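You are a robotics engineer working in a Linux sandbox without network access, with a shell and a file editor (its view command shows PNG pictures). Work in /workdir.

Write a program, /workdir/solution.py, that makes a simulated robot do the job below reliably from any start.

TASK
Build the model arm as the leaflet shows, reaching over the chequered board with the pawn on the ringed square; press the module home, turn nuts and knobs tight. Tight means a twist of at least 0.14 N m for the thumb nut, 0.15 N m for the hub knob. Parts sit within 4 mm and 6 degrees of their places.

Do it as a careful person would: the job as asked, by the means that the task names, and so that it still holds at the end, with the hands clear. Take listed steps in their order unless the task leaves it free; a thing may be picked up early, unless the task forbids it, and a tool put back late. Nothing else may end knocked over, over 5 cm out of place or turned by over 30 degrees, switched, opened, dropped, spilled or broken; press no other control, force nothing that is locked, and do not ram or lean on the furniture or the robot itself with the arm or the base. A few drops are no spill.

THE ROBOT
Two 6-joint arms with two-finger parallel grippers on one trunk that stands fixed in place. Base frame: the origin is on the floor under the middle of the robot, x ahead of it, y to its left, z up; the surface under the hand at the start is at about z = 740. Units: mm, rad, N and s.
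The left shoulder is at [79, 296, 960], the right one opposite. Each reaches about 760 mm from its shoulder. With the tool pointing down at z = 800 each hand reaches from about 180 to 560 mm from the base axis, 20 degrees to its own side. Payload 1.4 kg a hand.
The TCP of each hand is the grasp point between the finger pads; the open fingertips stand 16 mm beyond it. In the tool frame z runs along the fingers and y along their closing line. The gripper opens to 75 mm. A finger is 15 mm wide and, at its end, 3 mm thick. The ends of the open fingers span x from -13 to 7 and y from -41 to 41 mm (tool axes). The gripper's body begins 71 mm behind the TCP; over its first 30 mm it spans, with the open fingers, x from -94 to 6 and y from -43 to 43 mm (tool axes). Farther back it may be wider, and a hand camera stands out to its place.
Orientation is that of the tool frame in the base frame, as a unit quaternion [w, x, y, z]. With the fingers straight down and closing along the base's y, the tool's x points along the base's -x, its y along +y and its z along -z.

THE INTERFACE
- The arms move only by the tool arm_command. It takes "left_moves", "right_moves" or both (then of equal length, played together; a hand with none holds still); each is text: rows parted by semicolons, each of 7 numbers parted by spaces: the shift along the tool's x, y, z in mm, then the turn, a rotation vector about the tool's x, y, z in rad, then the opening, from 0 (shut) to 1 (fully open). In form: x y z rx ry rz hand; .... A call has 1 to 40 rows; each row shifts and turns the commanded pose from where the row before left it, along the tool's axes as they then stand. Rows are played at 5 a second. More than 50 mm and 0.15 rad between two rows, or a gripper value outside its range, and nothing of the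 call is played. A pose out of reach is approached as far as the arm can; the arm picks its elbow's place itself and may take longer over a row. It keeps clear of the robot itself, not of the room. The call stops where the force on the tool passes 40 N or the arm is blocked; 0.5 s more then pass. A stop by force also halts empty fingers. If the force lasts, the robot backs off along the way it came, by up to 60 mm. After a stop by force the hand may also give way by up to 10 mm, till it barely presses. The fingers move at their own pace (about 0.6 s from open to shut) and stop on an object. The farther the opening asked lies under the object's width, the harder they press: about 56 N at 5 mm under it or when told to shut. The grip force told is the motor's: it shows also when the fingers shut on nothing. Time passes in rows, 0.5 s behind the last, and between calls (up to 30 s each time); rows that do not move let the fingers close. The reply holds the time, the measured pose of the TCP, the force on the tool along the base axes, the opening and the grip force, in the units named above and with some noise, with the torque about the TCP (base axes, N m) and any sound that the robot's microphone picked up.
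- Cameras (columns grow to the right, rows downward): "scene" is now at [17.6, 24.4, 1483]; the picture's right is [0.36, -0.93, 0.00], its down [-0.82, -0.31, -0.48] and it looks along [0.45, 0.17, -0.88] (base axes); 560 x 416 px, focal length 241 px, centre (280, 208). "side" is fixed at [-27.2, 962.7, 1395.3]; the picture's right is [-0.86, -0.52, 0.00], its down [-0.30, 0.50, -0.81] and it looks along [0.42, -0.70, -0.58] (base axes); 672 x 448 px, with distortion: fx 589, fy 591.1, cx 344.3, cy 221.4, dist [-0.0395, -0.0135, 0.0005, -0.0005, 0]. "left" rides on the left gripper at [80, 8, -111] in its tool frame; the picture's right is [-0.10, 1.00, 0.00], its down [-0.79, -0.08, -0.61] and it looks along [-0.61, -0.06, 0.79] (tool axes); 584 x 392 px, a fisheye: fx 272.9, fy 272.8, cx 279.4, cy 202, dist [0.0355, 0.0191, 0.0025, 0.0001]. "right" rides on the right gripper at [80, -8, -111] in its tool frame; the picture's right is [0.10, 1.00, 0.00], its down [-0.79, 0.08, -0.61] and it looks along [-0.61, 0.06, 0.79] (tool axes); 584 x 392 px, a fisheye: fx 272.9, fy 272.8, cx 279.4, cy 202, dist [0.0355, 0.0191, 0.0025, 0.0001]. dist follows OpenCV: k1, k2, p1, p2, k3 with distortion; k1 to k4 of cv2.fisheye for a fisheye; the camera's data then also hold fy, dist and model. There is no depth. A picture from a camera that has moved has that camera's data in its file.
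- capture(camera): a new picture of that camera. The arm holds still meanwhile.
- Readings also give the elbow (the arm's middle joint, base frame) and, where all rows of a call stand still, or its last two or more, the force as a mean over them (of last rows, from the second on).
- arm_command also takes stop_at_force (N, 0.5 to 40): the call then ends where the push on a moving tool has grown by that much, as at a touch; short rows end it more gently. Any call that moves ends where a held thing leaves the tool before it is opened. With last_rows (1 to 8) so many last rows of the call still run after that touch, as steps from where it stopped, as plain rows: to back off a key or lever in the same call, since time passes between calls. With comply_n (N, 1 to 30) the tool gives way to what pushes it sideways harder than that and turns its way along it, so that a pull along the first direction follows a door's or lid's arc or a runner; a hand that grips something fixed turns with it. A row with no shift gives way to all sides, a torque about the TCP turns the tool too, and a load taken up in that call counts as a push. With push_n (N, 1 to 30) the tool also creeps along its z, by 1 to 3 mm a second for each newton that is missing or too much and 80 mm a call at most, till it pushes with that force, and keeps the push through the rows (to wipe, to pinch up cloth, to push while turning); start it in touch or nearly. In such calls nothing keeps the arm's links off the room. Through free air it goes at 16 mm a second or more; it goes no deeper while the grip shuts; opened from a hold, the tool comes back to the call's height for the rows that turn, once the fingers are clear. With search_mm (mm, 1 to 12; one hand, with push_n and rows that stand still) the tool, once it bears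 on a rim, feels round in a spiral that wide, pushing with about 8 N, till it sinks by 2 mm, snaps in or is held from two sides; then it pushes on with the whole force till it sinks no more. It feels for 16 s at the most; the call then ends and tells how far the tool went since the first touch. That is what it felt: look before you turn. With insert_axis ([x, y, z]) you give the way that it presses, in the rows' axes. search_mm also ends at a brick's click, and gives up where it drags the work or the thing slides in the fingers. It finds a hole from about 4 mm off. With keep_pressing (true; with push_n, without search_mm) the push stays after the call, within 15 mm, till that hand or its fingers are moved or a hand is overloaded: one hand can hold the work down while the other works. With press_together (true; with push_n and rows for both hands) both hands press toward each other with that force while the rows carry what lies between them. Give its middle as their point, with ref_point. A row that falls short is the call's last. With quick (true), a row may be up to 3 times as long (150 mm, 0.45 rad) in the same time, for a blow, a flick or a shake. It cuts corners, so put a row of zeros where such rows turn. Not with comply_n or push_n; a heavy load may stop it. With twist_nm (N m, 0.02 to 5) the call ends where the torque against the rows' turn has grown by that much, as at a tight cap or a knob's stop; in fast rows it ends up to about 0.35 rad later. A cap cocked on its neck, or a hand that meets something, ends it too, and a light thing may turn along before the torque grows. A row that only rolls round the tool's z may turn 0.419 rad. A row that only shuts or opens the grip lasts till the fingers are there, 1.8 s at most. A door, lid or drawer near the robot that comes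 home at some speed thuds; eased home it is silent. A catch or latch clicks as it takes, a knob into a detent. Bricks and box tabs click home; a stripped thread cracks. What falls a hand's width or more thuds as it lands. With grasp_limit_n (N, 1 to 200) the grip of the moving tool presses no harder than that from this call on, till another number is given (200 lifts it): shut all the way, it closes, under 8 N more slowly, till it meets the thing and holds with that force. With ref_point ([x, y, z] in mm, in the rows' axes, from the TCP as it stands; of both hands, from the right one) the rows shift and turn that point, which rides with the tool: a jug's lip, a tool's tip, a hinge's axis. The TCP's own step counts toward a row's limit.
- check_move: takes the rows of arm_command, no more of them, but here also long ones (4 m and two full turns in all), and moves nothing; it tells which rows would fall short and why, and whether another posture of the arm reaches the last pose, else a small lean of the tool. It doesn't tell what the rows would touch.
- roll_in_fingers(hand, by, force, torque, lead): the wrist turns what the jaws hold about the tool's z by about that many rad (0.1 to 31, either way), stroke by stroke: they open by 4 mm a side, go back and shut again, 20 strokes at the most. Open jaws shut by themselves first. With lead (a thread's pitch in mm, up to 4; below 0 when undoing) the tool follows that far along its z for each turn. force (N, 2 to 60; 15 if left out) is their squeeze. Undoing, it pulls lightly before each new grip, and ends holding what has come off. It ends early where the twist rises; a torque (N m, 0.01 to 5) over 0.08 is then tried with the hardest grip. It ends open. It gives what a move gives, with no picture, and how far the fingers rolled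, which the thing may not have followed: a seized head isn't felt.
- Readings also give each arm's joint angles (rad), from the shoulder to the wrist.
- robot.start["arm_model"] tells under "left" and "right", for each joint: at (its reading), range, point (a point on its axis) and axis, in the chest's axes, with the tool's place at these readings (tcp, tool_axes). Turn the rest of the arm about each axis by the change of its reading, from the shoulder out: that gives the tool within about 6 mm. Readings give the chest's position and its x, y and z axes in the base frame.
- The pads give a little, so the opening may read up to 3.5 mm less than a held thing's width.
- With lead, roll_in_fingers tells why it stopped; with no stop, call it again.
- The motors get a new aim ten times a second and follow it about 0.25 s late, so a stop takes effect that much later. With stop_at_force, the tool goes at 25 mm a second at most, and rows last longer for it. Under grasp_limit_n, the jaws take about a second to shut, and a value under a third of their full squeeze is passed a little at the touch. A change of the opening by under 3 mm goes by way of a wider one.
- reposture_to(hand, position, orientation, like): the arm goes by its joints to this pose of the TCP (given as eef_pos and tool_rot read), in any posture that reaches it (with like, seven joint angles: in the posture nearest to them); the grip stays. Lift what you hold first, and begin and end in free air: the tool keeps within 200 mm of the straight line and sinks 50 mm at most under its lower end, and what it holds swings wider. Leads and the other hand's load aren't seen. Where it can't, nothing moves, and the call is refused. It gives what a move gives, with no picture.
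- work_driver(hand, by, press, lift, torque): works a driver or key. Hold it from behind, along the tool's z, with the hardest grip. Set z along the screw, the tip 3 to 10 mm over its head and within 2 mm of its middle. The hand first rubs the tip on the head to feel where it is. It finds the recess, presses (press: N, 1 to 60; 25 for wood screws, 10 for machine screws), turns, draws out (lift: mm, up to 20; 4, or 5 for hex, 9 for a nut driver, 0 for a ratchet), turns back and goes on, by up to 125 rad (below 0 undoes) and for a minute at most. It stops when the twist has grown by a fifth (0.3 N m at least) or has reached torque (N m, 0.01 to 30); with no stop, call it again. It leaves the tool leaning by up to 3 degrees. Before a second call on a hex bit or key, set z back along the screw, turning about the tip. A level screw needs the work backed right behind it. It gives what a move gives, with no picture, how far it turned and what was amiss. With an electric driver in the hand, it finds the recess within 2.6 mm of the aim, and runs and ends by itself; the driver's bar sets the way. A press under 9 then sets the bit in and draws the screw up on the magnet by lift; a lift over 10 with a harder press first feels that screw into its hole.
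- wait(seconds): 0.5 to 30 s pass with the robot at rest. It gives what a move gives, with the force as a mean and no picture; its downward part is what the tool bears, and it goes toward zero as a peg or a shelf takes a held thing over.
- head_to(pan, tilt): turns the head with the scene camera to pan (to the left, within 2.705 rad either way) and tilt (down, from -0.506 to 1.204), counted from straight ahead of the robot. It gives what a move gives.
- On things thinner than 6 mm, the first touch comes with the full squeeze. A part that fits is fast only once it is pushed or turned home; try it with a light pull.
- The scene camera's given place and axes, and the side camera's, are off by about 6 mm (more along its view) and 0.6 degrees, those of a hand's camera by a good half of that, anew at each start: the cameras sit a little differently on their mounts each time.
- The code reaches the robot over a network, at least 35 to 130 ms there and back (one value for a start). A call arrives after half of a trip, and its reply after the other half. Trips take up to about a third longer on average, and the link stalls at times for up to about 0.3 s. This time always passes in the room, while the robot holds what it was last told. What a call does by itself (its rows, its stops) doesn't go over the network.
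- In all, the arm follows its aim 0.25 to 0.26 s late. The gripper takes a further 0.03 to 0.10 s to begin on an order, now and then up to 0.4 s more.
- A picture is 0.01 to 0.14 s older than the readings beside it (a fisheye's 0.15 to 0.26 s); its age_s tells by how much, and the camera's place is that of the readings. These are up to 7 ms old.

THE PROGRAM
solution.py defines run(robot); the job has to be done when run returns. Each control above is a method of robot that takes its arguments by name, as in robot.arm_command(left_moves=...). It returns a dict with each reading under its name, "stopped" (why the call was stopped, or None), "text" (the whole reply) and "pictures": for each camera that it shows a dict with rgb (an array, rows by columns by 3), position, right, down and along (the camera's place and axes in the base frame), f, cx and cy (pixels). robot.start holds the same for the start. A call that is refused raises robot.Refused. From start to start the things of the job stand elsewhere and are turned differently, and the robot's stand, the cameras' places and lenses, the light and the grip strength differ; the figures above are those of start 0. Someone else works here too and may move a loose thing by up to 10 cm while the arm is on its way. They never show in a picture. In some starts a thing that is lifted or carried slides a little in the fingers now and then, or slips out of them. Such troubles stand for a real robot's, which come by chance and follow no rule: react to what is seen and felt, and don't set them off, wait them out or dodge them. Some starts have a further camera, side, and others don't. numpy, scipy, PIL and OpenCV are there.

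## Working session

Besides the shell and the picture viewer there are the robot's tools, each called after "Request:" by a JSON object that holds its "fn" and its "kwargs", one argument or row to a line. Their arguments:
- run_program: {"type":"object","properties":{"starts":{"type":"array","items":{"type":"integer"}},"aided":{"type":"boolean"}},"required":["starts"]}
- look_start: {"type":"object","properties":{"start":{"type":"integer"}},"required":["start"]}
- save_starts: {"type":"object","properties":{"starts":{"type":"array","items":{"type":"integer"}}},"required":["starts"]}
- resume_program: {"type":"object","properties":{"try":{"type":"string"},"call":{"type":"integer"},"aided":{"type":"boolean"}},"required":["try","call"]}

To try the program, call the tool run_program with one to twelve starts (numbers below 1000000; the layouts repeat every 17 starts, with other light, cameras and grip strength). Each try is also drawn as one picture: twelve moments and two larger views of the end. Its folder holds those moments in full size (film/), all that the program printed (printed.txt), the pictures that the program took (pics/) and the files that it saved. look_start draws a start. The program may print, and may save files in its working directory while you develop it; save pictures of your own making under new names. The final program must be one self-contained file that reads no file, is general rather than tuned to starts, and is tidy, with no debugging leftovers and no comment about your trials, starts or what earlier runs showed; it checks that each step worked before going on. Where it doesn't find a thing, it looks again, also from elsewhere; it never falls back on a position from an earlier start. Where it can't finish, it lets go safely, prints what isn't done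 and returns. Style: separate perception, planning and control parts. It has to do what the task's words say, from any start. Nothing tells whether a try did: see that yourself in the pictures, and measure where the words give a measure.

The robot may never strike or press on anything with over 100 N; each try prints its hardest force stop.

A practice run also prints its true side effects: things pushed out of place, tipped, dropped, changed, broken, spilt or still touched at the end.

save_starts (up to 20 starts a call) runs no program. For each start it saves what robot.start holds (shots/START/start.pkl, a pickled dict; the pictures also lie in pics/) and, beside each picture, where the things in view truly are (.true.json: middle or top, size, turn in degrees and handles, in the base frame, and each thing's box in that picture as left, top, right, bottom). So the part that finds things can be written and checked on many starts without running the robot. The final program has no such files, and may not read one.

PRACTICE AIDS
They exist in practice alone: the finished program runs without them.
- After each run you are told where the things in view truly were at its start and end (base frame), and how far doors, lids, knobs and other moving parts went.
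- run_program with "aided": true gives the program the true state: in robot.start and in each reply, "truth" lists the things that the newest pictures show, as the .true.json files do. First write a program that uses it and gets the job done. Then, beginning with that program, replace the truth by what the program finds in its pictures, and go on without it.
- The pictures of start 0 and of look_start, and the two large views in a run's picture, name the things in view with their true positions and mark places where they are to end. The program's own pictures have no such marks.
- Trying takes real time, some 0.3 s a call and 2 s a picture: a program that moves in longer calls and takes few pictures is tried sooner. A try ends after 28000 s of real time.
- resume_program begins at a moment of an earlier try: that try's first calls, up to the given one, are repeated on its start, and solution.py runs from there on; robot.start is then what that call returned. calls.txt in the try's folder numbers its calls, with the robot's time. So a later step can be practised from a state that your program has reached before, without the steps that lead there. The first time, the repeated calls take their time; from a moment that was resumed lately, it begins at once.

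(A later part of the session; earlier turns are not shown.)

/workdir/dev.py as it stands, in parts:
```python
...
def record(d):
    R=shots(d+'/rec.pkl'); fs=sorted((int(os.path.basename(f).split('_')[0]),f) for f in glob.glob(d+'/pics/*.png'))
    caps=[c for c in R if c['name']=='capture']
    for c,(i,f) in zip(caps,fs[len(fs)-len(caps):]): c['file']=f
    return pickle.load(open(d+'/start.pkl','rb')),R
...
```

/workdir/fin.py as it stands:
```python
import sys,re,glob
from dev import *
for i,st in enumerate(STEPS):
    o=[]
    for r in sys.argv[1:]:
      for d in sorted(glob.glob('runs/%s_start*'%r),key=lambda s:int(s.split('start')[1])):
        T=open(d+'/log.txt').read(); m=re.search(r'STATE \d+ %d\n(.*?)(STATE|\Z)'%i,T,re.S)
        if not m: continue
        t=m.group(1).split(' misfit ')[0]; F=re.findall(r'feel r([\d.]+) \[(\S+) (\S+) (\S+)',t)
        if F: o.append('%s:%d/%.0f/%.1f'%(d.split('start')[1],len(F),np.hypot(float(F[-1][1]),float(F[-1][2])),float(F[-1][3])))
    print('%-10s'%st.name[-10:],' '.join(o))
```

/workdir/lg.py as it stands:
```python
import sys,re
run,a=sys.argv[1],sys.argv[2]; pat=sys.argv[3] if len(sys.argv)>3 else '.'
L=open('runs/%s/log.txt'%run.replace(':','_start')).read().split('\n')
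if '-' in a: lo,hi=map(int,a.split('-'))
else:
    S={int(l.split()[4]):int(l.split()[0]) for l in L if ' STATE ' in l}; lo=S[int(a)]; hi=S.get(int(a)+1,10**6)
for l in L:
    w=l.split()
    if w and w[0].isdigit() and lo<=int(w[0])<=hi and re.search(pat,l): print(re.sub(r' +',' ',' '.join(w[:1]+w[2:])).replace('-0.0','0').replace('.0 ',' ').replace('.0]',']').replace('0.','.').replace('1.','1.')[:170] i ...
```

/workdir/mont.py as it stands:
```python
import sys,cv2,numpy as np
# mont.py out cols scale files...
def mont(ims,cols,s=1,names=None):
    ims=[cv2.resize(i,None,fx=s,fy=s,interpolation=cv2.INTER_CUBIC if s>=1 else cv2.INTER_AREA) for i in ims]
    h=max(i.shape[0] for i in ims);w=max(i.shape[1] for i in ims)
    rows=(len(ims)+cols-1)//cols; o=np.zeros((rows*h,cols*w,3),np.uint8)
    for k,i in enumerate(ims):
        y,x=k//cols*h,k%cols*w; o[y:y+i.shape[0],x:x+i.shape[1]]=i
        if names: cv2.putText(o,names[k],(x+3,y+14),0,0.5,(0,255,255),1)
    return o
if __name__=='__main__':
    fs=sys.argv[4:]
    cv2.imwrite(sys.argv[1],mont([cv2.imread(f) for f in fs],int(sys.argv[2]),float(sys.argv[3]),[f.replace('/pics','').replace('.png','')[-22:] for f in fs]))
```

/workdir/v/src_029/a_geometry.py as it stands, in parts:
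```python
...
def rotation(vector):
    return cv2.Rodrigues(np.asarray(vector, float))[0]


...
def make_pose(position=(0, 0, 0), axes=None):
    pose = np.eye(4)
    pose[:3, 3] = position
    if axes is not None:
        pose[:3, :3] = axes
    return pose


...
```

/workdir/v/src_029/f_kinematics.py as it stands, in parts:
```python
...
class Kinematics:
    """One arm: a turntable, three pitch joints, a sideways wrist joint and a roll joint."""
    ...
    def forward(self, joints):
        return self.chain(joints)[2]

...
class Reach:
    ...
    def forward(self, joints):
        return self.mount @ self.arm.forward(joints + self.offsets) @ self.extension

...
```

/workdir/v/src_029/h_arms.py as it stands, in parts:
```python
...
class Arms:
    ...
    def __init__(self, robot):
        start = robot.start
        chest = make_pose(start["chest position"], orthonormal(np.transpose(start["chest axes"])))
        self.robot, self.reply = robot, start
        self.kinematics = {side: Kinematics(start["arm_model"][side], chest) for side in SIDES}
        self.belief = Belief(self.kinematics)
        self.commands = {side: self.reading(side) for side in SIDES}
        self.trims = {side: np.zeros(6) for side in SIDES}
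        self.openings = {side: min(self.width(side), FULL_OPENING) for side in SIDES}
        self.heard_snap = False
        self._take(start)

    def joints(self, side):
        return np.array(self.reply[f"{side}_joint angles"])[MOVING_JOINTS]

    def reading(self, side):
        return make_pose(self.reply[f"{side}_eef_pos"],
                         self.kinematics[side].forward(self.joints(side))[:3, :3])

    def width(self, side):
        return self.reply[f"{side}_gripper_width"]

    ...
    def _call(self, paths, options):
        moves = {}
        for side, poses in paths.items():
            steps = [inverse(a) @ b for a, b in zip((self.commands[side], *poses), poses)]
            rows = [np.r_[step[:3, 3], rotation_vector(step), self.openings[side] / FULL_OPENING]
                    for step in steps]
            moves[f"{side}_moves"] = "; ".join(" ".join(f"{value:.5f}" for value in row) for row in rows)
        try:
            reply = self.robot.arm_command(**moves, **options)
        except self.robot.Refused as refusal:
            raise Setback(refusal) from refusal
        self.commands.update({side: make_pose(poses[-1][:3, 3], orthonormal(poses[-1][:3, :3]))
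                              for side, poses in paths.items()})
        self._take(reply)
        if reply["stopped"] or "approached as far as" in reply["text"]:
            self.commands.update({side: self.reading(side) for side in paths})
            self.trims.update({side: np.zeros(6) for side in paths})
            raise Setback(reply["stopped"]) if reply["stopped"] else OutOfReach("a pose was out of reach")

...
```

Request:
{"fn": "run_program", "kwargs": {
  "starts": [107,124,116,133,103,113,114,102,104,106,112,115],
  "aided": true
}}

```text
start 107: the program ran to its end; ended at 2606 s after 1222 calls; force stops 0; side effects: none; picture: runs/029_start107/film.png
truly, at the start (base frame, mm): chequered baseboard middle [551.0, 35.0, 777.0], turned -91.0 degrees; model pawn middle [383.0, 258.0, 752.0], turned -83.0 degrees; driver board middle [377.0, 424.0, 748.0], turned 7.0 degrees; battery pack middle [446.0, 316.0, 749.0], turned 28.0 degrees; shoulder servo middle [391.0, 157.0, 776.0], turned -34.0 degrees; clamp bar middle [447.0, 519.0, 743.0], turned 114.0 degrees; servo horn middle [373.0, 22.0, 748.0], turned -154.0 degrees; upper arm middle [580.0, 416.0, 763.0], turned -173.0 degrees; counterweight middle [395.0, -37.0, 747.0], turned -68.0 degrees; counterweight middle [396.0, -264.0, 747.0], turned -18.0 degrees; elbow servo middle [491.0, -254.0, 776.0], turned -139.0 degrees; servo horn middle [472.0, -163.0, 748.0], turned 148.0 degrees; forearm middle [447.0, -356.0, 749.0], turned -14.0 degrees; finger servo middle [484.0, -461.0, 758.0], turned -73.0 degrees; model gripper middle [583.0, -175.0, 799.0], turned -79.0 degrees; push rod middle [717.0, -6.0, 743.0], turned 99.0 degrees
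truly, at the end (base frame, mm): chequered baseboard middle [551.0, 36.0, 777.0], turned -92.0 degrees; model pawn middle [513.0, -3.0, 772.0], turned 6.0 degrees; driver board middle [502.0, 147.0, 773.0], turned -91.0 degrees; battery pack middle [508.0, 79.0, 769.0], turned 88.0 degrees; shoulder servo middle [601.0, 134.0, 796.0], turned -92.0 degrees; clamp bar middle [601.0, 124.0, 799.0], turned 87.0 degrees; servo horn middle [601.0, 124.0, 811.0], turned 177.0 degrees; upper arm middle [600.0, 90.0, 836.0], turned -90.0 degrees; counterweight middle [601.0, 182.0, 833.0], turned -103.0 degrees; counterweight middle [601.0, 183.0, 848.0], turned -36.0 degrees; elbow servo middle [600.0, 4.0, 856.0], turned -91.0 degrees; servo horn middle [600.0, -6.0, 872.0], turned 86.0 degrees; forearm middle [581.0, -5.0, 883.0], turned 179.0 degrees; finger servo middle [484.0, -461.0, 758.0], turned -73.0 degrees; model gripper middle [583.0, -175.0, 799.0], turned -79.0 degrees; push rod middle [397.0, -198.0, 743.0], turned 1.0 degrees
0:550 1:34 2:31 3:47 4:32 5:34 6:490 7:274 8:33 9:70 10:366 11:40 12:64 13:35 14:34 15:63 16:346 17 LATE

start 124: the program ran to its end; ended at 2292 s after 1151 calls; force stops 0; side effects: none; picture: runs/029_start124/film.png
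truly, at the start (base frame, mm): chequered baseboard middle [551.0, 35.0, 777.0], turned -91.0 degrees; model pawn middle [383.0, 258.0, 752.0], turned -83.0 degrees; driver board middle [377.0, 424.0, 748.0], turned 7.0 degrees; battery pack middle [446.0, 316.0, 749.0], turned 28.0 degrees; shoulder servo middle [391.0, 157.0, 776.0], turned -34.0 degrees; clamp bar middle [447.0, 519.0, 743.0], turned 114.0 degrees; servo horn middle [373.0, 22.0, 748.0], turned -154.0 degrees; upper arm middle [580.0, 416.0, 763.0], turned -173.0 degrees; counterweight middle [395.0, -37.0, 747.0], turned -68.0 degrees; counterweight middle [396.0, -264.0, 747.0], turned -18.0 degrees; elbow servo middle [491.0, -254.0, 776.0], turned -139.0 degrees; servo horn middle [472.0, -163.0, 748.0], turned 148.0 degrees; forearm middle [447.0, -356.0, 749.0], turned -14.0 degrees; finger servo middle [484.0, -461.0, 758.0], turned -73.0 degrees; model gripper middle [583.0, -175.0, 799.0], turned -79.0 degrees; push rod middle [717.0, -6.0, 743.0], turned 99.0 degrees
truly, at the end (base frame, mm): chequered baseboard middle [552.0, 37.0, 777.0], turned -91.0 degrees; model pawn middle [514.0, -4.0, 772.0], turned 4.0 degrees; driver board middle [501.0, 147.0, 773.0], turned -91.0 degrees; battery pack middle [507.0, 79.0, 769.0], turned 89.0 degrees; shoulder servo middle [600.0, 136.0, 796.0], turned -91.0 degrees; clamp bar middle [601.0, 126.0, 799.0], turned 88.0 degrees; servo horn middle [600.0, 126.0, 811.0], turned 180.0 degrees; upper arm middle [600.0, 91.0, 836.0], turned -89.0 degrees; counterweight middle [599.0, 184.0, 833.0], turned -55.0 degrees; counterweight middle [600.0, 183.0, 848.0], turned -50.0 degrees; elbow servo middle [601.0, 5.0, 857.0], turned -89.0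 degrees; servo horn middle [600.0, -5.0, 872.0], turned 88.0 degrees; forearm middle [581.0, -5.0, 882.0], turned -180.0 degrees; finger servo middle [645.0, -4.0, 902.0], turned 0.0 degrees; model gripper middle [515.0, -5.0, 865.0], turned 1.0 degrees; push rod middle [717.0, -6.0, 743.0], turned 99.0 degrees
0:67 1:30 2:28 3:44 4:34 5:32 6:469 7:286 8:29 9:45 10:346 11:47 12:116 13:38 14:31 15:63 16:372 17:36 18:31 19 FAIL no hand can take it to its place

start 116: the program ran to its end; ended at 1774 s after 964 calls; force stops 0; side effects: none; picture: runs/029_start116/film.png
truly, at the start (base frame, mm): chequered baseboard middle [537.0, 180.0, 777.0], turned -90.0 degrees; model pawn middle [474.0, -87.0, 752.0], turned -179.0 degrees; driver board middle [357.0, 360.0, 748.0], turned -84.0 degrees; battery pack middle [389.0, 253.0, 749.0], turned 15.0 degrees; shoulder servo middle [623.0, 591.0, 776.0], turned -98.0 degrees; clamp bar middle [723.0, 458.0, 743.0], turned -178.0 degrees; servo horn middle [506.0, 401.0, 748.0], turned -13.0 degrees; upper arm middle [483.0, 575.0, 763.0], turned 1.0 degrees; counterweight middle [410.0, -48.0, 747.0], turned -65.0 degrees; counterweight middle [392.0, 129.0, 747.0], turned 22.0 degrees; elbow servo middle [398.0, 19.0, 776.0], turned -150.0 degrees; servo horn middle [358.0, -239.0, 748.0], turned 18.0 degrees; forearm middle [432.0, -213.0, 749.0], turned 83.0 degrees; finger servo middle [324.0, 58.0, 758.0], turned 63.0 degrees; model gripper middle [642.0, -71.0, 799.0], turned -57.0 degrees; push rod middle [667.0, 111.0, 743.0], turned -94.0 degrees
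truly, at the end (base frame, mm): chequered baseboard middle [536.0, 181.0, 777.0], turned -90.0 degrees; model pawn middle [498.0, 140.0, 772.0], turned 73.0 degrees; driver board middle [482.0, 291.0, 773.0], turned -90.0 degrees; battery pack middle [491.0, 223.0, 769.0], turned -90.0 degrees; shoulder servo middle [582.0, 281.0, 796.0], turned -90.0 degrees; clamp bar middle [583.0, 271.0, 799.0], turned 89.0 degrees; servo horn middle [582.0, 271.0, 811.0], turned -91.0 degrees; upper arm middle [583.0, 237.0, 836.0], turned -89.0 degrees; counterweight middle [581.0, 329.0, 848.0], turned -170.0 degrees; counterweight middle [581.0, 329.0, 833.0], turned 141.0 degrees; elbow servo middle [585.0, 151.0, 856.0], turned -90.0 degrees; servo horn middle [585.0, 141.0, 872.0], turned 88.0 degrees; forearm middle [566.0, 141.0, 883.0], turned -179.0 degrees; finger servo middle [324.0, 58.0, 758.0], turned 63.0 degrees; model gripper middle [642.0, -71.0, 799.0], turned -57.0 degrees; push rod middle [438.0, 451.0, 743.0], turned 60.0 degrees
0:258 1:24 2:26 3:56 4:31 5:37 6:253 7:187 8:48 9:30 10:220 11:29 12:38 13:35 14:63 15:74 16:296 17 FAIL no hand can take it to its place

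start 133: the program ran to its end; ended at 2018 s after 1150 calls; force stops 1, the hardest at 40 N; side effects: none; picture: runs/029_start133/film.png
truly, at the start (base frame, mm): chequered baseboard middle [537.0, 180.0, 777.0], turned -90.0 degrees; model pawn middle [474.0, -87.0, 752.0], turned -179.0 degrees; driver board middle [357.0, 360.0, 748.0], turned -84.0 degrees; battery pack middle [389.0, 253.0, 749.0], turned 15.0 degrees; shoulder servo middle [623.0, 591.0, 776.0], turned -98.0 degrees; clamp bar middle [723.0, 458.0, 743.0], turned -178.0 degrees; servo horn middle [506.0, 401.0, 748.0], turned -13.0 degrees; upper arm middle [483.0, 575.0, 763.0], turned 1.0 degrees; counterweight middle [410.0, -48.0, 747.0], turned -65.0 degrees; counterweight middle [392.0, 129.0, 747.0], turned 22.0 degrees; elbow servo middle [398.0, 19.0, 776.0], turned -150.0 degrees; servo horn middle [358.0, -239.0, 748.0], turned 18.0 degrees; forearm middle [432.0, -213.0, 749.0], turned 83.0 degrees; finger servo middle [324.0, 58.0, 758.0], turned 63.0 degrees; model gripper middle [642.0, -71.0, 799.0], turned -57.0 degrees; push rod middle [667.0, 111.0, 743.0], turned -94.0 degrees
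truly, at the end (base frame, mm): chequered baseboard middle [537.0, 181.0, 777.0], turned -90.0 degrees; model pawn middle [499.0, 141.0, 772.0], turned 180.0 degrees; driver board middle [484.0, 291.0, 773.0], turned -90.0 degrees; battery pack middle [492.0, 223.0, 769.0], turned -90.0 degrees; shoulder servo middle [584.0, 281.0, 796.0], turned -90.0 degrees; clamp bar middle [584.0, 271.0, 799.0], turned 89.0 degrees; servo horn middle [584.0, 271.0, 811.0], turned -91.0 degrees; upper arm middle [585.0, 237.0, 836.0], turned -88.0 degrees; counterweight middle [582.0, 328.0, 848.0], turned 24.0 degrees; counterweight middle [582.0, 329.0, 833.0], turned 145.0 degrees; elbow servo middle [587.0, 151.0, 856.0], turned -88.0 degrees; servo horn middle [587.0, 141.0, 872.0], turned 89.0 degrees; forearm middle [569.0, 141.0, 883.0], turned -179.0 degrees; finger servo middle [324.0, 58.0, 758.0], turned 63.0 degrees; model gripper middle [642.0, -71.0, 799.0], turned -57.0 degrees; push rod middle [667.0, 111.0, 743.0], turned -94.0 degrees
0:273 1:27 2:29 3:40 4:32 5:48 6:247 7:179 8:31 9:31 10:227 11:32 12:28 13:33 14:72 15:84 16:536 17 FAIL no hand can take it to its place

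start 103: the program ran to its end; ended at 1380 s after 833 calls; force stops 0; side effects: none; picture: runs/029_start103/film.png
truly, at the start (base frame, mm): chequered baseboard middle [462.0, 173.0, 777.0], turned -1.0 degrees; model pawn middle [448.0, -69.0, 752.0], turned -38.0 degrees; driver board middle [259.0, 347.0, 748.0], turned -138.0 degrees; battery pack middle [247.0, 120.0, 749.0], turned -30.0 degrees; shoulder servo middle [556.0, 351.0, 776.0], turned 100.0 degrees; clamp bar middle [409.0, 396.0, 743.0], turned 28.0 degrees; servo horn middle [342.0, 365.0, 748.0], turned 80.0 degrees; upper arm middle [313.0, 566.0, 763.0], turned 158.0 degrees; counterweight middle [588.0, -334.0, 747.0], turned 36.0 degrees; counterweight middle [297.0, -9.0, 747.0], turned 131.0 degrees; elbow servo middle [298.0, -75.0, 776.0], turned 106.0 degrees; servo horn middle [297.0, -213.0, 748.0], turned 49.0 degrees; forearm middle [324.0, -293.0, 749.0], turned -172.0 degrees; finger servo middle [301.0, 38.0, 758.0], turned -167.0 degrees; model gripper middle [436.0, -171.0, 799.0], turned -91.0 degrees; push rod middle [601.0, -59.0, 743.0], turned -111.0 degrees
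truly, at the end (base frame, mm): chequered baseboard middle [462.0, 174.0, 777.0], turned -1.0 degrees; model pawn middle [505.0, 135.0, 772.0], turned -101.0 degrees; driver board middle [351.0, 123.0, 773.0], turned -2.0 degrees; battery pack middle [419.0, 129.0, 769.0], turned -2.0 degrees; shoulder servo middle [363.0, 223.0, 796.0], turned -2.0 degrees; clamp bar middle [373.0, 223.0, 799.0], turned -2.0 degrees; servo horn middle [373.0, 223.0, 811.0], turned 178.0 degrees; upper arm middle [407.0, 223.0, 836.0], turned 0.0 degrees; counterweight middle [315.0, 223.0, 848.0], turned 41.0 degrees; counterweight middle [315.0, 222.0, 833.0], turned 132.0 degrees; elbow servo middle [493.0, 223.0, 857.0], turned 0.0 degrees; servo horn middle [503.0, 222.0, 872.0], turned 90.0 degrees; forearm middle [503.0, 203.0, 882.0], turned -90.0 degrees; finger servo middle [504.0, 267.0, 900.0], turned -90.0 degrees; model gripper middle [502.0, 137.0, 867.0], turned -90.0 degrees; push rod middle [502.0, 201.0, 912.0], turned -91.0 degrees
0:107 1:28 2:30 3:36 4:31 5:32 6:162 7:135 8:33 9:38 10:144 11:30 12:66 13:38 14:68 15:74 16:145 17:38 18:28 19:67

start 113: the program ran to its end; ended at 1594 s after 894 calls; force stops 0; side effects: none; picture: runs/029_start113/film.png
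truly, at the start (base frame, mm): chequered baseboard middle [487.0, 130.0, 777.0], turned -90.0 degrees; model pawn middle [359.0, 112.0, 752.0], turned -36.0 degrees; driver board middle [298.0, 418.0, 748.0], turned -3.0 degrees; battery pack middle [327.0, 206.0, 749.0], turned 32.0 degrees; shoulder servo middle [300.0, 509.0, 776.0], turned -157.0 degrees; clamp bar middle [602.0, 351.0, 743.0], turned -122.0 degrees; servo horn middle [536.0, 547.0, 748.0], turned -103.0 degrees; upper arm middle [493.0, 450.0, 763.0], turned 11.0 degrees; counterweight middle [336.0, -94.0, 747.0], turned -34.0 degrees; counterweight middle [312.0, -164.0, 747.0], turned 106.0 degrees; elbow servo middle [306.0, -262.0, 776.0], turned -41.0 degrees; servo horn middle [423.0, -112.0, 748.0], turned -42.0 degrees; forearm middle [397.0, -278.0, 749.0], turned -92.0 degrees; finger servo middle [459.0, -196.0, 758.0], turned 166.0 degrees; model gripper middle [535.0, -130.0, 799.0], turned -92.0 degrees; push rod middle [643.0, 51.0, 743.0], turned 102.0 degrees
truly, at the end (base frame, mm): chequered baseboard middle [487.0, 131.0, 777.0], turned -90.0 degrees; model pawn middle [451.0, 90.0, 772.0], turned -127.0 degrees; driver board middle [434.0, 240.0, 773.0], turned -91.0 degrees; battery pack middle [443.0, 173.0, 769.0], turned 90.0 degrees; shoulder servo middle [534.0, 231.0, 796.0], turned -90.0 degrees; clamp bar middle [535.0, 221.0, 799.0], turned -91.0 degrees; servo horn middle [534.0, 221.0, 811.0], turned -92.0 degrees; upper arm middle [535.0, 187.0, 836.0], turned -89.0 degrees; counterweight middle [534.0, 279.0, 833.0], turned -116.0 degrees; counterweight middle [533.0, 279.0, 848.0], turned 180.0 degrees; elbow servo middle [536.0, 101.0, 857.0],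 turned -89.0 degrees; servo horn middle [535.0, 91.0, 872.0], turned -1.0 degrees; forearm middle [516.0, 91.0, 882.0], turned -179.0 degrees; finger servo middle [580.0, 92.0, 901.0], turned -179.0 degrees; model gripper middle [450.0, 90.0, 866.0], turned -179.0 degrees; push rod middle [514.0, 91.0, 912.0], turned -179.0 degrees
0:74 1:24 2:25 3:30 4:29 5:36 6:208 7:184 8:78 9:33 10:186 11:32 12:30 13:73 14:28 15:78 16:240 17:56 18:52 19:45

start 114: the program ran to its end; ended at 1942 s after 991 calls; force stops 0; side effects: none; picture: runs/029_start114/film.png
truly, at the start (base frame, mm): chequered baseboard middle [487.0, 80.0, 777.0], turned -90.0 degrees; model pawn middle [301.0, 171.0, 752.0], turned 48.0 degrees; driver board middle [341.0, 432.0, 748.0], turned -112.0 degrees; battery pack middle [337.0, 253.0, 749.0], turned -91.0 degrees; shoulder servo middle [607.0, 371.0, 776.0], turned -16.0 degrees; clamp bar middle [462.0, 333.0, 743.0], turned -136.0 degrees; servo horn middle [577.0, 277.0, 748.0], turned -63.0 degrees; upper arm middle [503.0, 472.0, 763.0], turned 4.0 degrees; counterweight middle [341.0, -34.0, 747.0], turned 75.0 degrees; counterweight middle [524.0, -323.0, 747.0], turned 62.0 degrees; elbow servo middle [475.0, -165.0, 776.0], turned 41.0 degrees; servo horn middle [451.0, -275.0, 748.0], turned -46.0 degrees; forearm middle [328.0, -296.0, 749.0], turned -55.0 degrees; finger servo middle [304.0, 120.0, 758.0], turned -35.0 degrees; model gripper middle [564.0, -177.0, 799.0], turned -68.0 degrees; push rod middle [663.0, 170.0, 743.0], turned 106.0 degrees
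truly, at the end (base frame, mm): chequered baseboard middle [487.0, 81.0, 777.0], turned -90.0 degrees; model pawn middle [448.0, 39.0, 772.0], turned 123.0 degrees; driver board middle [434.0, 190.0, 773.0], turned -90.0 degrees; battery pack middle [442.0, 122.0, 769.0], turned -90.0 degrees; shoulder servo middle [534.0, 181.0, 796.0], turned -91.0 degrees; clamp bar middle [535.0, 171.0, 799.0], turned -91.0 degrees; servo horn middle [534.0, 171.0, 811.0], turned -91.0 degrees; upper arm middle [535.0, 137.0, 836.0], turned -88.0 degrees; counterweight middle [533.0, 229.0, 833.0], turned -58.0 degrees; counterweight middle [533.0, 229.0, 848.0], turned -56.0 degrees; elbow servo middle [537.0, 51.0, 857.0], turned -88.0 degrees; servo horn middle [537.0, 41.0, 872.0], turned -91.0 degrees; forearm middle [518.0, 41.0, 882.0], turned -179.0 degrees; finger servo middle [582.0, 41.0, 901.0], turned 1.0 degrees; model gripper middle [452.0, 40.0, 866.0], turned 0.0 degrees; push rod middle [516.0, 40.0, 912.0], turned -180.0 degrees
0:139 1:28 2:25 3:70 4:32 5:42 6:291 7:197 8:38 9:46 10:236 11:35 12:71 13:76 14:34 15:74 16:342 17:46 18:33 19:32

start 102: the program ran to its end; ended at 1415 s after 825 calls; force stops 0; side effects: none; picture: runs/029_start102/film.png
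truly, at the start (base frame, mm): chequered baseboard middle [446.0, 176.0, 777.0], turned -88.0 degrees; model pawn middle [247.0, -23.0, 752.0], turned -9.0 degrees; driver board middle [285.0, 490.0, 748.0], turned 112.0 degrees; battery pack middle [390.0, -46.0, 749.0], turned -125.0 degrees; shoulder servo middle [595.0, 500.0, 776.0], turned -128.0 degrees; clamp bar middle [378.0, 456.0, 743.0], turned 53.0 degrees; servo horn middle [622.0, 263.0, 748.0], turned 150.0 degrees; upper arm middle [483.0, 598.0, 763.0], turned -13.0 degrees; counterweight middle [250.0, 63.0, 747.0], turned 172.0 degrees; counterweight middle [296.0, 129.0, 747.0], turned -37.0 degrees; elbow servo middle [292.0, -88.0, 776.0], turned 173.0 degrees; servo horn middle [300.0, -146.0, 748.0], turned 38.0 degrees; forearm middle [417.0, -232.0, 749.0], turned 167.0 degrees; finger servo middle [314.0, -6.0, 758.0], turned -140.0 degrees; model gripper middle [484.0, -74.0, 799.0], turned -84.0 degrees; push rod middle [595.0, -26.0, 743.0], turned -93.0 degrees
truly, at the end (base frame, mm): chequered baseboard middle [447.0, 177.0, 777.0], turned -88.0 degrees; model pawn middle [410.0, 137.0, 772.0], turned -101.0 degrees; driver board middle [390.0, 286.0, 773.0], turned -88.0 degrees; battery pack middle [401.0, 218.0, 769.0], turned -88.0 degrees; shoulder servo middle [490.0, 279.0, 796.0], turned -89.0 degrees; clamp bar middle [491.0, 269.0, 799.0], turned 91.0 degrees; servo horn middle [491.0, 269.0, 811.0], turned -89.0 degrees; upper arm middle [493.0, 235.0, 836.0], turned -87.0 degrees; counterweight middle [488.0, 327.0, 848.0], turned 26.0 degrees; counterweight middle [488.0, 326.0, 833.0], turned -121.0 degrees; elbow servo middle [497.0, 149.0, 857.0], turned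 -87.0 degrees; servo horn middle [497.0, 139.0, 872.0], turned -87.0 degrees; forearm middle [478.0, 139.0, 882.0], turned -178.0 degrees; finger servo middle [542.0, 141.0, 901.0], turned -177.0 degrees; model gripper middle [412.0, 136.0, 866.0], turned 2.0 degrees; push rod middle [477.0, 138.0, 912.0], turned -178.0 degrees
0:127 1:25 2:29 3:38 4:30 5:33 6:138 7:173 8:32 9:30 10:160 11:32 12:31 13:31 14:44 15:71 16:221 17:45 18:27 19:49

start 104: the program ran to its end; ended at 1917 s after 1038 calls; force stops 0; side effects: none; picture: runs/029_start104/film.png
truly, at the start (base frame, mm): chequered baseboard middle [490.0, 33.0, 777.0], turned -92.0 degrees; model pawn middle [349.0, 22.0, 752.0], turned -127.0 degrees; driver board middle [341.0, 274.0, 748.0], turned 156.0 degrees; battery pack middle [356.0, -198.0, 749.0], turned 141.0 degrees; shoulder servo middle [660.0, 153.0, 776.0], turned 145.0 degrees; clamp bar middle [534.0, 468.0, 743.0], turned -82.0 degrees; servo horn middle [664.0, 253.0, 748.0], turned 35.0 degrees; upper arm middle [679.0, 389.0, 763.0], turned 169.0 degrees; counterweight middle [536.0, -444.0, 747.0], turned -149.0 degrees; counterweight middle [338.0, -271.0, 747.0], turned -129.0 degrees; elbow servo middle [315.0, -109.0, 776.0], turned -114.0 degrees; servo horn middle [709.0, -168.0, 748.0], turned 48.0 degrees; forearm middle [391.0, -443.0, 749.0], turned 149.0 degrees; finger servo middle [416.0, -251.0, 758.0], turned 109.0 degrees; model gripper middle [560.0, -235.0, 799.0], turned -80.0 degrees; push rod middle [643.0, -4.0, 743.0], turned 78.0 degrees
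truly, at the end (base frame, mm): chequered baseboard middle [490.0, 33.0, 777.0], turned -92.0 degrees; model pawn middle [453.0, -6.0, 772.0], turned -67.0 degrees; driver board middle [442.0, 145.0, 773.0], turned -92.0 degrees; battery pack middle [447.0, 77.0, 769.0], turned 88.0 degrees; shoulder servo middle [541.0, 132.0, 796.0], turned -92.0 degrees; clamp bar middle [541.0, 122.0, 799.0], turned -93.0 degrees; servo horn middle [541.0, 122.0, 811.0], turned -4.0 degrees; upper arm middle [540.0, 88.0, 836.0], turned -91.0 degrees; counterweight middle [542.0, 180.0, 848.0], turned 148.0 degrees; counterweight middle [542.0, 180.0, 833.0], turned -114.0 degrees; elbow servo middle [537.0, 2.0, 857.0], turned -91.0 degrees; servo horn middle [537.0, -8.0, 872.0], turned -3.0 degrees; forearm middle [518.0, -8.0, 882.0], turned 179.0 degrees; finger servo middle [580.0, -9.0, 902.0], turned 179.0 degrees; model gripper middle [452.0, -6.0, 865.0], turned -1.0 degrees; push rod middle [516.0, -7.0, 912.0], turned -1.0 degrees
0:145 1:32 2:33 3:36 4:33 5:31 6:301 7:188 8:52 9:71 10:239 11:69 12:67 13:34 14:42 15:37 16:340 17:39 18:28 19:50

start 106: the program ran to its end; ended at 1432 s after 807 calls; force stops 0; side effects: none; picture: runs/029_start106/film.png
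truly, at the start (base frame, mm): chequered baseboard middle [477.0, 163.0, 777.0], turned -91.0 degrees; model pawn middle [460.0, -191.0, 752.0], turned 63.0 degrees; driver board middle [312.0, 399.0, 748.0], turned -161.0 degrees; battery pack middle [277.0, 22.0, 749.0], turned 114.0 degrees; shoulder servo middle [251.0, 302.0, 776.0], turned -53.0 degrees; clamp bar middle [557.0, 571.0, 743.0], turned 8.0 degrees; servo horn middle [388.0, 380.0, 748.0], turned 141.0 degrees; upper arm middle [338.0, 573.0, 763.0], turned -2.0 degrees; counterweight middle [266.0, -113.0, 747.0], turned 38.0 degrees; counterweight middle [494.0, -118.0, 747.0], turned 173.0 degrees; elbow servo middle [333.0, -71.0, 776.0], turned -68.0 degrees; servo horn middle [433.0, -72.0, 748.0], turned 174.0 degrees; forearm middle [335.0, -230.0, 749.0], turned 3.0 degrees; finger servo middle [386.0, -107.0, 758.0], turned -63.0 degrees; model gripper middle [514.0, -53.0, 799.0], turned -93.0 degrees; push rod middle [479.0, 456.0, 743.0], turned -173.0 degrees
truly, at the end (base frame, mm): chequered baseboard middle [477.0, 164.0, 777.0], turned -92.0 degrees; model pawn middle [424.0, 111.0, 772.0], turned 110.0 degrees; driver board middle [428.0, 275.0, 773.0], turned -92.0 degrees; battery pack middle [433.0, 207.0, 769.0], turned 88.0 degrees; shoulder servo middle [527.0, 263.0, 796.0], turned -92.0 degrees; clamp bar middle [527.0, 253.0, 799.0], turned 87.0 degrees; servo horn middle [527.0, 253.0, 811.0], turned 87.0 degrees; upper arm middle [527.0, 218.0, 836.0], turned -90.0 degrees; counterweight middle [528.0, 311.0, 833.0], turned -66.0 degrees; counterweight middle [528.0, 311.0, 848.0], turned 97.0 degrees; elbow servo middle [525.0, 133.0, 857.0], turned -90.0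 degrees; servo horn middle [525.0, 123.0, 872.0], turned 177.0 degrees; forearm middle [506.0, 123.0, 882.0], turned 180.0 degrees; finger servo middle [569.0, 123.0, 902.0], turned 0.0 degrees; model gripper middle [440.0, 123.0, 865.0], turned 180.0 degrees; push rod middle [505.0, 123.0, 912.0], turned -180.0 degrees
0:87 1:34 2:28 3:36 4:27 5:34 6:164 7:182 8:34 9:31 10:164 11:34 12:31 13:28 14:31 15:70 16:260 17:39 18:23 19:45

start 112: the program ran to its end; ended at 1573 s after 859 calls; force stops 0; side effects: none; picture: runs/029_start112/film.png
truly, at the start (base frame, mm): chequered baseboard middle [437.0, -20.0, 777.0], turned -90.0 degrees; model pawn middle [435.0, -309.0, 752.0], turned 4.0 degrees; driver board middle [374.0, 253.0, 748.0], turned -90.0 degrees; battery pack middle [276.0, -122.0, 749.0], turned 97.0 degrees; shoulder servo middle [603.0, 271.0, 776.0], turned -174.0 degrees; clamp bar middle [486.0, 249.0, 743.0], turned 64.0 degrees; servo horn middle [600.0, 78.0, 748.0], turned -57.0 degrees; upper arm middle [362.0, 414.0, 763.0], turned 126.0 degrees; counterweight middle [389.0, -232.0, 747.0], turned 10.0 degrees; counterweight middle [290.0, 17.0, 747.0], turned 38.0 degrees; elbow servo middle [365.0, -370.0, 776.0], turned 35.0 degrees; servo horn middle [624.0, -16.0, 748.0], turned 24.0 degrees; forearm middle [316.0, -489.0, 749.0], turned 172.0 degrees; finger servo middle [255.0, -319.0, 758.0], turned 52.0 degrees; model gripper middle [505.0, -246.0, 799.0], turned -106.0 degrees; push rod middle [564.0, -59.0, 743.0], turned -89.0 degrees
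truly, at the end (base frame, mm): chequered baseboard middle [438.0, -20.0, 777.0], turned -90.0 degrees; model pawn middle [398.0, -60.0, 772.0], turned -167.0 degrees; driver board middle [384.0, 90.0, 773.0], turned -90.0 degrees; battery pack middle [393.0, 23.0, 769.0], turned -90.0 degrees; shoulder servo middle [485.0, 80.0, 796.0], turned -91.0 degrees; clamp bar middle [485.0, 70.0, 799.0], turned 88.0 degrees; servo horn middle [485.0, 71.0, 811.0], turned 88.0 degrees; upper arm middle [485.0, 36.0, 836.0], turned -89.0 degrees; counterweight middle [484.0, 129.0, 848.0], turned 44.0 degrees; counterweight middle [484.0, 129.0, 833.0], turned -50.0 degrees; elbow servo middle [486.0, -49.0, 857.0], turned -89.0 degrees; servo horn middle [486.0, -59.0, 872.0], turned -1.0 degrees; forearm middle [467.0, -60.0, 882.0], turned -179.0 degrees; finger servo middle [531.0, -58.0, 901.0], turned 1.0 degrees; model gripper middle [401.0, -62.0, 866.0], turned -179.0 degrees; push rod middle [466.0, -60.0, 912.0], turned 2.0 degrees
0:188 1:40 2:28 3:35 4:31 5:37 6:185 7:187 8:43 9:38 10:171 11:39 12:46 13:34 14:50 15:31 16:215 17:43 18:27 19:53

start 115: the program ran to its end; ended at 1410 s after 772 calls; force stops 0; side effects: none; picture: runs/029_start115/film.png
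truly, at the start (base frame, mm): chequered baseboard middle [437.0, 80.0, 777.0], turned -90.0 degrees; model pawn middle [343.0, -163.0, 752.0], turned -77.0 degrees; driver board middle [319.0, 496.0, 748.0], turned 17.0 degrees; battery pack middle [535.0, 299.0, 749.0], turned -36.0 degrees; shoulder servo middle [407.0, 548.0, 776.0], turned -36.0 degrees; clamp bar middle [289.0, 315.0, 743.0], turned -48.0 degrees; servo horn middle [312.0, 424.0, 748.0], turned 161.0 degrees; upper arm middle [601.0, 470.0, 763.0], turned -13.0 degrees; counterweight middle [396.0, -145.0, 747.0], turned 128.0 degrees; counterweight middle [272.0, 104.0, 747.0], turned 81.0 degrees; elbow servo middle [294.0, 35.0, 776.0], turned -18.0 degrees; servo horn middle [311.0, -275.0, 748.0], turned -43.0 degrees; forearm middle [436.0, -278.0, 749.0], turned 1.0 degrees; finger servo middle [455.0, -326.0, 758.0], turned 80.0 degrees; model gripper middle [484.0, -203.0, 799.0], turned -103.0 degrees; push rod middle [598.0, 162.0, 743.0], turned 65.0 degrees
truly, at the end (base frame, mm): chequered baseboard middle [437.0, 81.0, 777.0], turned -90.0 degrees; model pawn middle [399.0, 40.0, 772.0], turned -120.0 degrees; driver board middle [385.0, 191.0, 773.0], turned -90.0 degrees; battery pack middle [393.0, 122.0, 769.0], turned -90.0 degrees; shoulder servo middle [485.0, 181.0, 796.0], turned -90.0 degrees; clamp bar middle [484.0, 171.0, 799.0], turned -91.0 degrees; servo horn middle [485.0, 171.0, 811.0], turned 89.0 degrees; upper arm middle [484.0, 137.0, 836.0], turned -91.0 degrees; counterweight middle [486.0, 228.0, 848.0], turned 174.0 degrees; counterweight middle [486.0, 229.0, 833.0], turned -10.0 degrees; elbow servo middle [482.0, 51.0, 857.0], turned -91.0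 degrees; servo horn middle [481.0, 41.0, 872.0], turned -92.0 degrees; forearm middle [462.0, 41.0, 882.0], turned -179.0 degrees; finger servo middle [525.0, 42.0, 902.0], turned 1.0 degrees; model gripper middle [396.0, 40.0, 865.0], turned 1.0 degrees; push rod middle [459.0, 40.0, 912.0], turned -179.0 degrees
0:77 1:53 2:26 3:47 4:29 5:31 6:153 7:179 8:29 9:32 10:170 11:33 12:31 13:34 14:38 15:69 16:218 17:46 18:29 19:37
```

```bash
cd /workdir; python fin.py 029 | cut -c1-250; grep -c SETBACK runs/029_*/log.txt | tr '\n' ' '; grep SETBACK runs/029_*/log.txt | sed 's/runs.029_start//; s/.log.txt//' | cut -c1-120 | uniq -f2 -c; python lg.py 029:106 0 | tail -32
```

```text
pawn       
battery    102:2/1/0.6 103:3/1/0.7 104:3/0/0.0 106:2/1/0.8 107:4/1/0.7 112:4/1/0.7 113:2/1/0.7 114:4/0/0.8 115:2/1/0.8 116:2/1/0.5 124:3/1/0.9 133:2/1/0.8
iver board 102:2/1/-0.3 103:1/0/1.1 104:2/1/0.3 106:2/1/-0.3 107:2/1/0.6 112:2/1/0.1 113:2/0/0.1 114:2/1/0.1 115:2/0/-0.2 116:2/1/-0.1 124:2/0/-0.4 133:5/0/0.4
module     102:3/1/0.9 103:3/1/1.4 104:3/2/2.4 106:3/1/2.1 107:6/1/2.7 112:4/0/2.9 113:3/1/2.7 114:3/1/2.4 115:7/1/2.7 116:4/1/1.6 124:5/2/2.6 133:3/1/1.7
lder servo 102:3/2/-0.4 103:3/1/-0.1 104:3/0/0.1 106:3/0/0.3 107:3/1/1.0 112:3/1/0.5 113:3/1/0.6 114:3/1/0.1 115:3/1/1.0 116:4/2/0.4 124:3/0/0.5 133:3/1/0.5
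clamp bar  102:3/1/0.9 103:4/1/0.7 104:3/0/0.3 106:5/0/0.4 107:3/1/0.7 112:5/1/1.0 113:4/1/3.0 114:6/2/1.9 115:3/1/1.0 116:5/1/1.1 124:3/0/1.1 133:10/1/2.0
 thumb nut 102:2/1/-0.0 103:4/1/-0.1 104:2/1/-0.4 106:3/1/0.1 107:2/0/0.3 112:1/0/0.4 113:1/0/0.8 114:2/0/0.4 115:2/1/0.6 116:3/0/0.6 124:3/0/0.9 133:2/0/0.6
 thumb nut 102:2/1/0.6 103:2/2/-0.5 104:2/1/0.9 106:4/1/0.8 107:3/1/0.7 112:2/1/0.6 113:4/1/0.8 114:3/1/0.1 115:2/1/1.1 116:1/0/0.9 124:9/1/0.9 133:2/1/1.1
ulder horn 102:4/1/-0.1 103:5/0/-0.3 104:11/1/1.7 106:6/1/1.5 107:6/2/0.7 112:8/0/-0.5 113:21/0/1.8 114:6/0/0.3 115:4/0/0.6 116:11/1/2.7 124:3/1/1.0 133:4/1/0.4
upper arm  102:3/1/1.1 103:5/1/0.4 104:3/1/0.9 106:3/0/0.3 107:4/1/0.6 112:3/1/0.7 113:3/1/1.1 114:8/0/0.5 115:3/0/0.1 116:3/0/0.2 124:3/2/-0.2 133:3/1/-0.2
ulder knob 102:6/1/0.4 103:2/1/0.1 104:1/1/0.7 106:2/1/0.2 107:4/1/1.0 112:2/1/-0.0 113:8/1/0.9 114:2/2/0.7 115:6/0/-0.5 116:2/1/0.9 124:3/0/0.1 133:1/1/0.4
nterweight 102:4/0/0.8 103:4/0/0.5 104:4/0/1.0 106:6/1/-0.1 107:5/0/1.1 112:9/1/0.7 113:7/1/0.4 114:6/1/0.8 115:6/1/1.0 116:4/0/0.4 124:7/0/0.3 133:5/1/0.5
nterweight 102:3/1/0.8 103:3/0/0.4 104:3/0/1.1 106:3/1/-1.0 107:3/0/0.8 112:6/1/0.8 113:3/0/1.1 114:4/1/0.8 115:6/1/0.7 116:2/0/0.4 124:5/0/1.1 133:3/1/0.3
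lbow servo 102:5/0/0.7 103:3/1/0.1 104:3/0/0.9 106:2/1/-0.6 107:3/1/0.4 112:5/0/-0.0 113:3/0/0.4 114:3/1/0.3 115:3/1/0.6 116:5/1/0.4 124:4/1/0.9 133:5/1/-0.4
elbow horn 102:6/1/-0.8 103:6/1/-0.1 104:3/0/0.8 106:3/1/-0.5 107:4/2/0.8 112:10/2/1.8 113:3/1/0.3 114:3/1/-0.3 115:3/0/-1.0 116:2/1/0.3 124:3/1/0.1 133:6/1/0.6
forearm    102:4/1/-0.1 103:4/1/-0.1 104:5/2/0.6 106:3/0/0.3 107:2/1/-0.2 112:3/1/-0.1 113:4/1/0.5 114:5/1/-0.0 115:3/1/0.4 116:3/1/0.4 124:2/1/0.6 133:5/1/0.1
elbow knob 102:3/1/0.8 103:2/0/-0.5 104:2/1/0.4 106:2/0/-0.4 107:1/1/0.9 112:1/0/0.7 113:4/2/0.3 114:1/0/0.8 115:2/0/0.2 116:3/2/0.8 124:2/1/0.2 133:2/2/0.9
el gripper 102:10/1/1.1 103:9/1/-2.4 104:8/2/-0.4 106:8/1/-1.3 112:9/2/-0.8 113:8/2/-1.1 114:7/2/0.2 115:8/2/-0.6 124:8/1/-0.8
nger servo 102:3/1/0.3 103:3/2/-0.6 104:2/1/0.8 106:2/3/0.3 112:2/1/1.1 113:2/1/0.7 114:2/1/-0.8 115:3/1/0.2 124:3/0/-0.0
push rod   102:4/1/2.3 103:2/1/-0.1 104:2/1/0.4 106:2/0/0.8 112:2/0/0.5 113:3/1/1.1 114:2/1/0.7 115:4/0/1.0
runs/029_start102/log.txt:4 runs/029_start103/log.txt:0 runs/029_start104/log.txt:1 runs/029_start106/log.txt:0 runs/029_start107/log.txt:0 runs/029_start112/log.txt:0 runs/029_start113/log.txt:1 runs/029_start114/log.txt:0 runs/029_start115/log.txt:1 runs/029_start116/log.txt:9 runs/029_start124/log.txt:10 runs/029_start133/log.txt:38       1 102:642 t1108 SETBACK elbow knob the part is not where it was
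      3 102:650 t1121 SETBACK elbow knob there is no free way
      1 104:209 t360 SETBACK first thumb nut the part is not where it was
      1 113:181 t276 SETBACK first thumb nut stopped in row 2 (left hand): the held thing left the tool; the commanded pose is n
      1 115:74 t133 SETBACK battery the part is not where it was
      1 116:199 t362 SETBACK module the part is not where it was
      8 116:949 t1751 SETBACK model gripper no hand can take it to its place
      1 124:798 t1547 SETBACK second counterweight the part is not where it was
      1 124:814 t1574 SETBACK second counterweight stopped in row 3 (left hand): the held thing left the tool; the commanded pos
      8 124:1136 t2193 SETBACK push rod no hand can take it to its place
      1 133:71 t154 SETBACK push rod stopped in row 31 (left hand): the force on the tool passed its limit at 40 N (the readings
      1 133:81 t185 SETBACK push rod the fingers have landed on something
      1 133:86 t214 SETBACK push rod the part has moved
      1 133:96 t254 SETBACK push rod the fingers have landed on something
      1 133:101 t289 SETBACK push rod the part has moved
      1 133:722 t1401 SETBACK forearm stopped in row 2 (right hand): the held thing left the tool; the commanded pose is now the
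     11 133:909 t1755 SETBACK upper arm the fingers have missed the part
      1 133:1021 t1876 SETBACK upper arm the fingers have landed on something
     12 133:1030 t1885 SETBACK upper arm the fingers have missed the part
      8 133:1135 t1995 SETBACK model gripper no hand can take it to its place
39 descend [-.3 -.3 8.7 0 0 .1] -.07
40 descend [.5 .2 5.4 .1 -.1 .1] 1.18
41 descend [2 .1 1.1 .2 -.4 .1] 2.46
42 descend [1.1 .8 .1 .2 -.3 .1] 1.33
44 shut 24 25
47 line [-.4 .2 7 .1 .1 -.1] .98
48 line [-.3 .1 5 -0 0 -.1] .1
49 line [0 .3 3.9 -0 0 -.1] 2
50 touch [-.3 -.6 3.8 -0 0 .2] 4.52
53 == pawn [('right', (1.0), (0, 0, 'y', 9, 10, 0, 0, .0), 24)]
56 see baseboard .94/.94 n331 s2 [1.8 0 -2 -.2 0 -0]
56 see pawn .83/.80 n35 s1 [1.2 .2 -2.2 -0 -.3 -0]
57 descend [-.3 .4 6.6 .1 .1 -.1] -.05
58 descend [-0 -.5 4.1 0 .3 0] 2.95
59 descend [1 .1 .3 -.1 -.5 -.1] .53
60 shut 7.7 9
63 see baseboard .87/.87 n1102 s2 [.4 .1 .4 .2 0 -.1]
63 see pawn .64/.71 n21 s1 [1.4 1.3 -.8 .1 -.5 0] [2.5 2.3 -1.4 4 -4.6 0]
63 UPSET pawn
63 truth pawn err [.3 -.4 -1.3 -0] in board [38.6 -36.3 58] yaw -159 tilt 0 board [477, 163] -91
64 line [-12.3 -13.7 1.5 -.2 -.1 .2] -2.05
65 line [-13.2 -14.4 .3 -.3 .1 .2] -.11
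69 see baseboard .87/.87 n1102 s5 [1.1 .2 1.3 .2 -0 -.1]
69 see pawn .36/.57 n38 s5 [-1.8 -.2 -.1 -.6 -1.1 -0] [-2.9 -2.3 -12.6 4 -5.1 -.1]
69 misfit False [0 -0 0]
69 truth pawn err [14.3 12.7 .5 -0] in board [52.9 -52.1 32] yaw -159 tilt 0 board [477, 163] -91
71 see baseboard .85/.85 n1267 s9 [-1.2 1 -1.4 -.1 .1 .1]
71 see pawn .42/.55 n32 s6 [-3 -1 1.2 .2 -.9 -0] [-2.4 2.7 -2.5 -3 -4.9 -.2]
71 misfit False [0 -0 0]
71 truth pawn err [14.3 12.7 .5 -0] in board [52.9 -52.1 32] yaw -159 tilt 0 board [477, 163] -91
71 STATE 71 1
71 == battery [('left', (.0), (0, 0, 'x', 32, 9.5, 0, 0, .0), 0)]
```

```bash
cd /workdir && cat > calls.py <<'EOF'
from dev import *
d='runs/'+sys.argv[1].replace(':','_start'); lo,hi=map(int,sys.argv[2].split('-'))
S,R=record(d); K={k:Kinematics(S['arm_model'][k],make_pose(S['chest position'])) for k in SIDES}
for c in R:
    if lo<=c['n']<=hi and c['name']=='arm_command':
        for s in SIDES:
            if s+'_moves' in c['kw']:
                r=c['reply']; rows=np.array([x.split() for x in c['kw'][s+'_moves'].split(';')],float); M=np.eye(4)
                for x in rows: M=M@make_pose(x[:3],rotation(x[3:6]))
                q=np.array(r[s+'_joint angles'])[MOVING_JOINTS]; A=K[s].forward(q)[:3,:3]
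                print(c['n'],s[0],'t%.1f'%r['t'],len(rows),'d',(A@M[:3,:3].T@M[:3,3]).round(1),'at',np.array(r[s+'_eef_pos']),q.round(2),'F',np.array(r[s+'_force']),'w',r[s+'_gripper_width'],(r['stopped'] or '')[:30])
EOF
python calls.py 029:106 59-68; python lg.py 029:106 61-68 'TEXT'; sed -n '61,66p' runs/029_start106/calls.txt | cut -c1-200
```

```text
59 r t110.8 2 d [-0.   0.4 -3.8] at [ 455.6 -194.3  762.1] [0.29 0.65 1.88 0.27 1.7  0.25] F [ 1.1 -0.5  0.5] w 29.0 
60 r t111.8 1 d [0. 0. 0.] at [ 455.2 -194.8  762. ] [0.28 0.65 1.88 0.28 1.7  0.25] F [-1.3  0.4  2. ] w 7.7 
61 r t112.8 2 d [ 0.4 -0.5 19.2] at [ 452.5 -195.8  775. ] [0.28 0.62 1.87 0.33 1.69 0.24] F [-0.4 -0.5 -1.1] w 7.7 
62 r t118.6 25 d [-10.8 309.6  31.9] at [442.7 114.3 813. ] [ 0.83  1.2   0.62  0.95  1.58 -0.  ] F [ 0.1 -0.7 -0.1] w 7.7 
64 r t121.5 9 d [-10.2 -10.6 -17.6] at [431.9 103.7 792.6] [ 0.83  1.34  0.42  1.12  1.57 -0.01] F [ 3.2  4.9 -1.9] w 7.7 
65 r t122.5 2 d [ 0.3  0.2 -0.7] at [431.  103.1 791.4] [ 0.83  1.34  0.42  1.12  1.57 -0.01] F [ 0.1  0.7 -0.1] w 7.7 
66 r t123.6 2 d [-0.6 -0.6 -0.8] at [431.5 105.  792. ] [ 0.83  1.36  0.37  1.15  1.57 -0.01] F [3.1 2.3 0.8] w 7.7 
67 r t124.6 1 d [0. 0. 0.] at [430.8 104.4 791.1] [ 0.83  1.38  0.34  1.17  1.57 -0.01] F [0.5 0.7 0.6] w 20.7 
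68 r t128.2 15 d [-2.8 -2.6 28.5] at [426.9  99.1 812.8] [ 0.83  1.06  0.88  0.84  1.56 -0.  ] F [ 4.6  5.4 -0.7] w 20.7 
61 112.8 s arm_command
62 118.6 s arm_command
63 118.7 s capture
64 121.5 s arm_command
65 122.5 s arm_command
66 123.6 s arm_command
```

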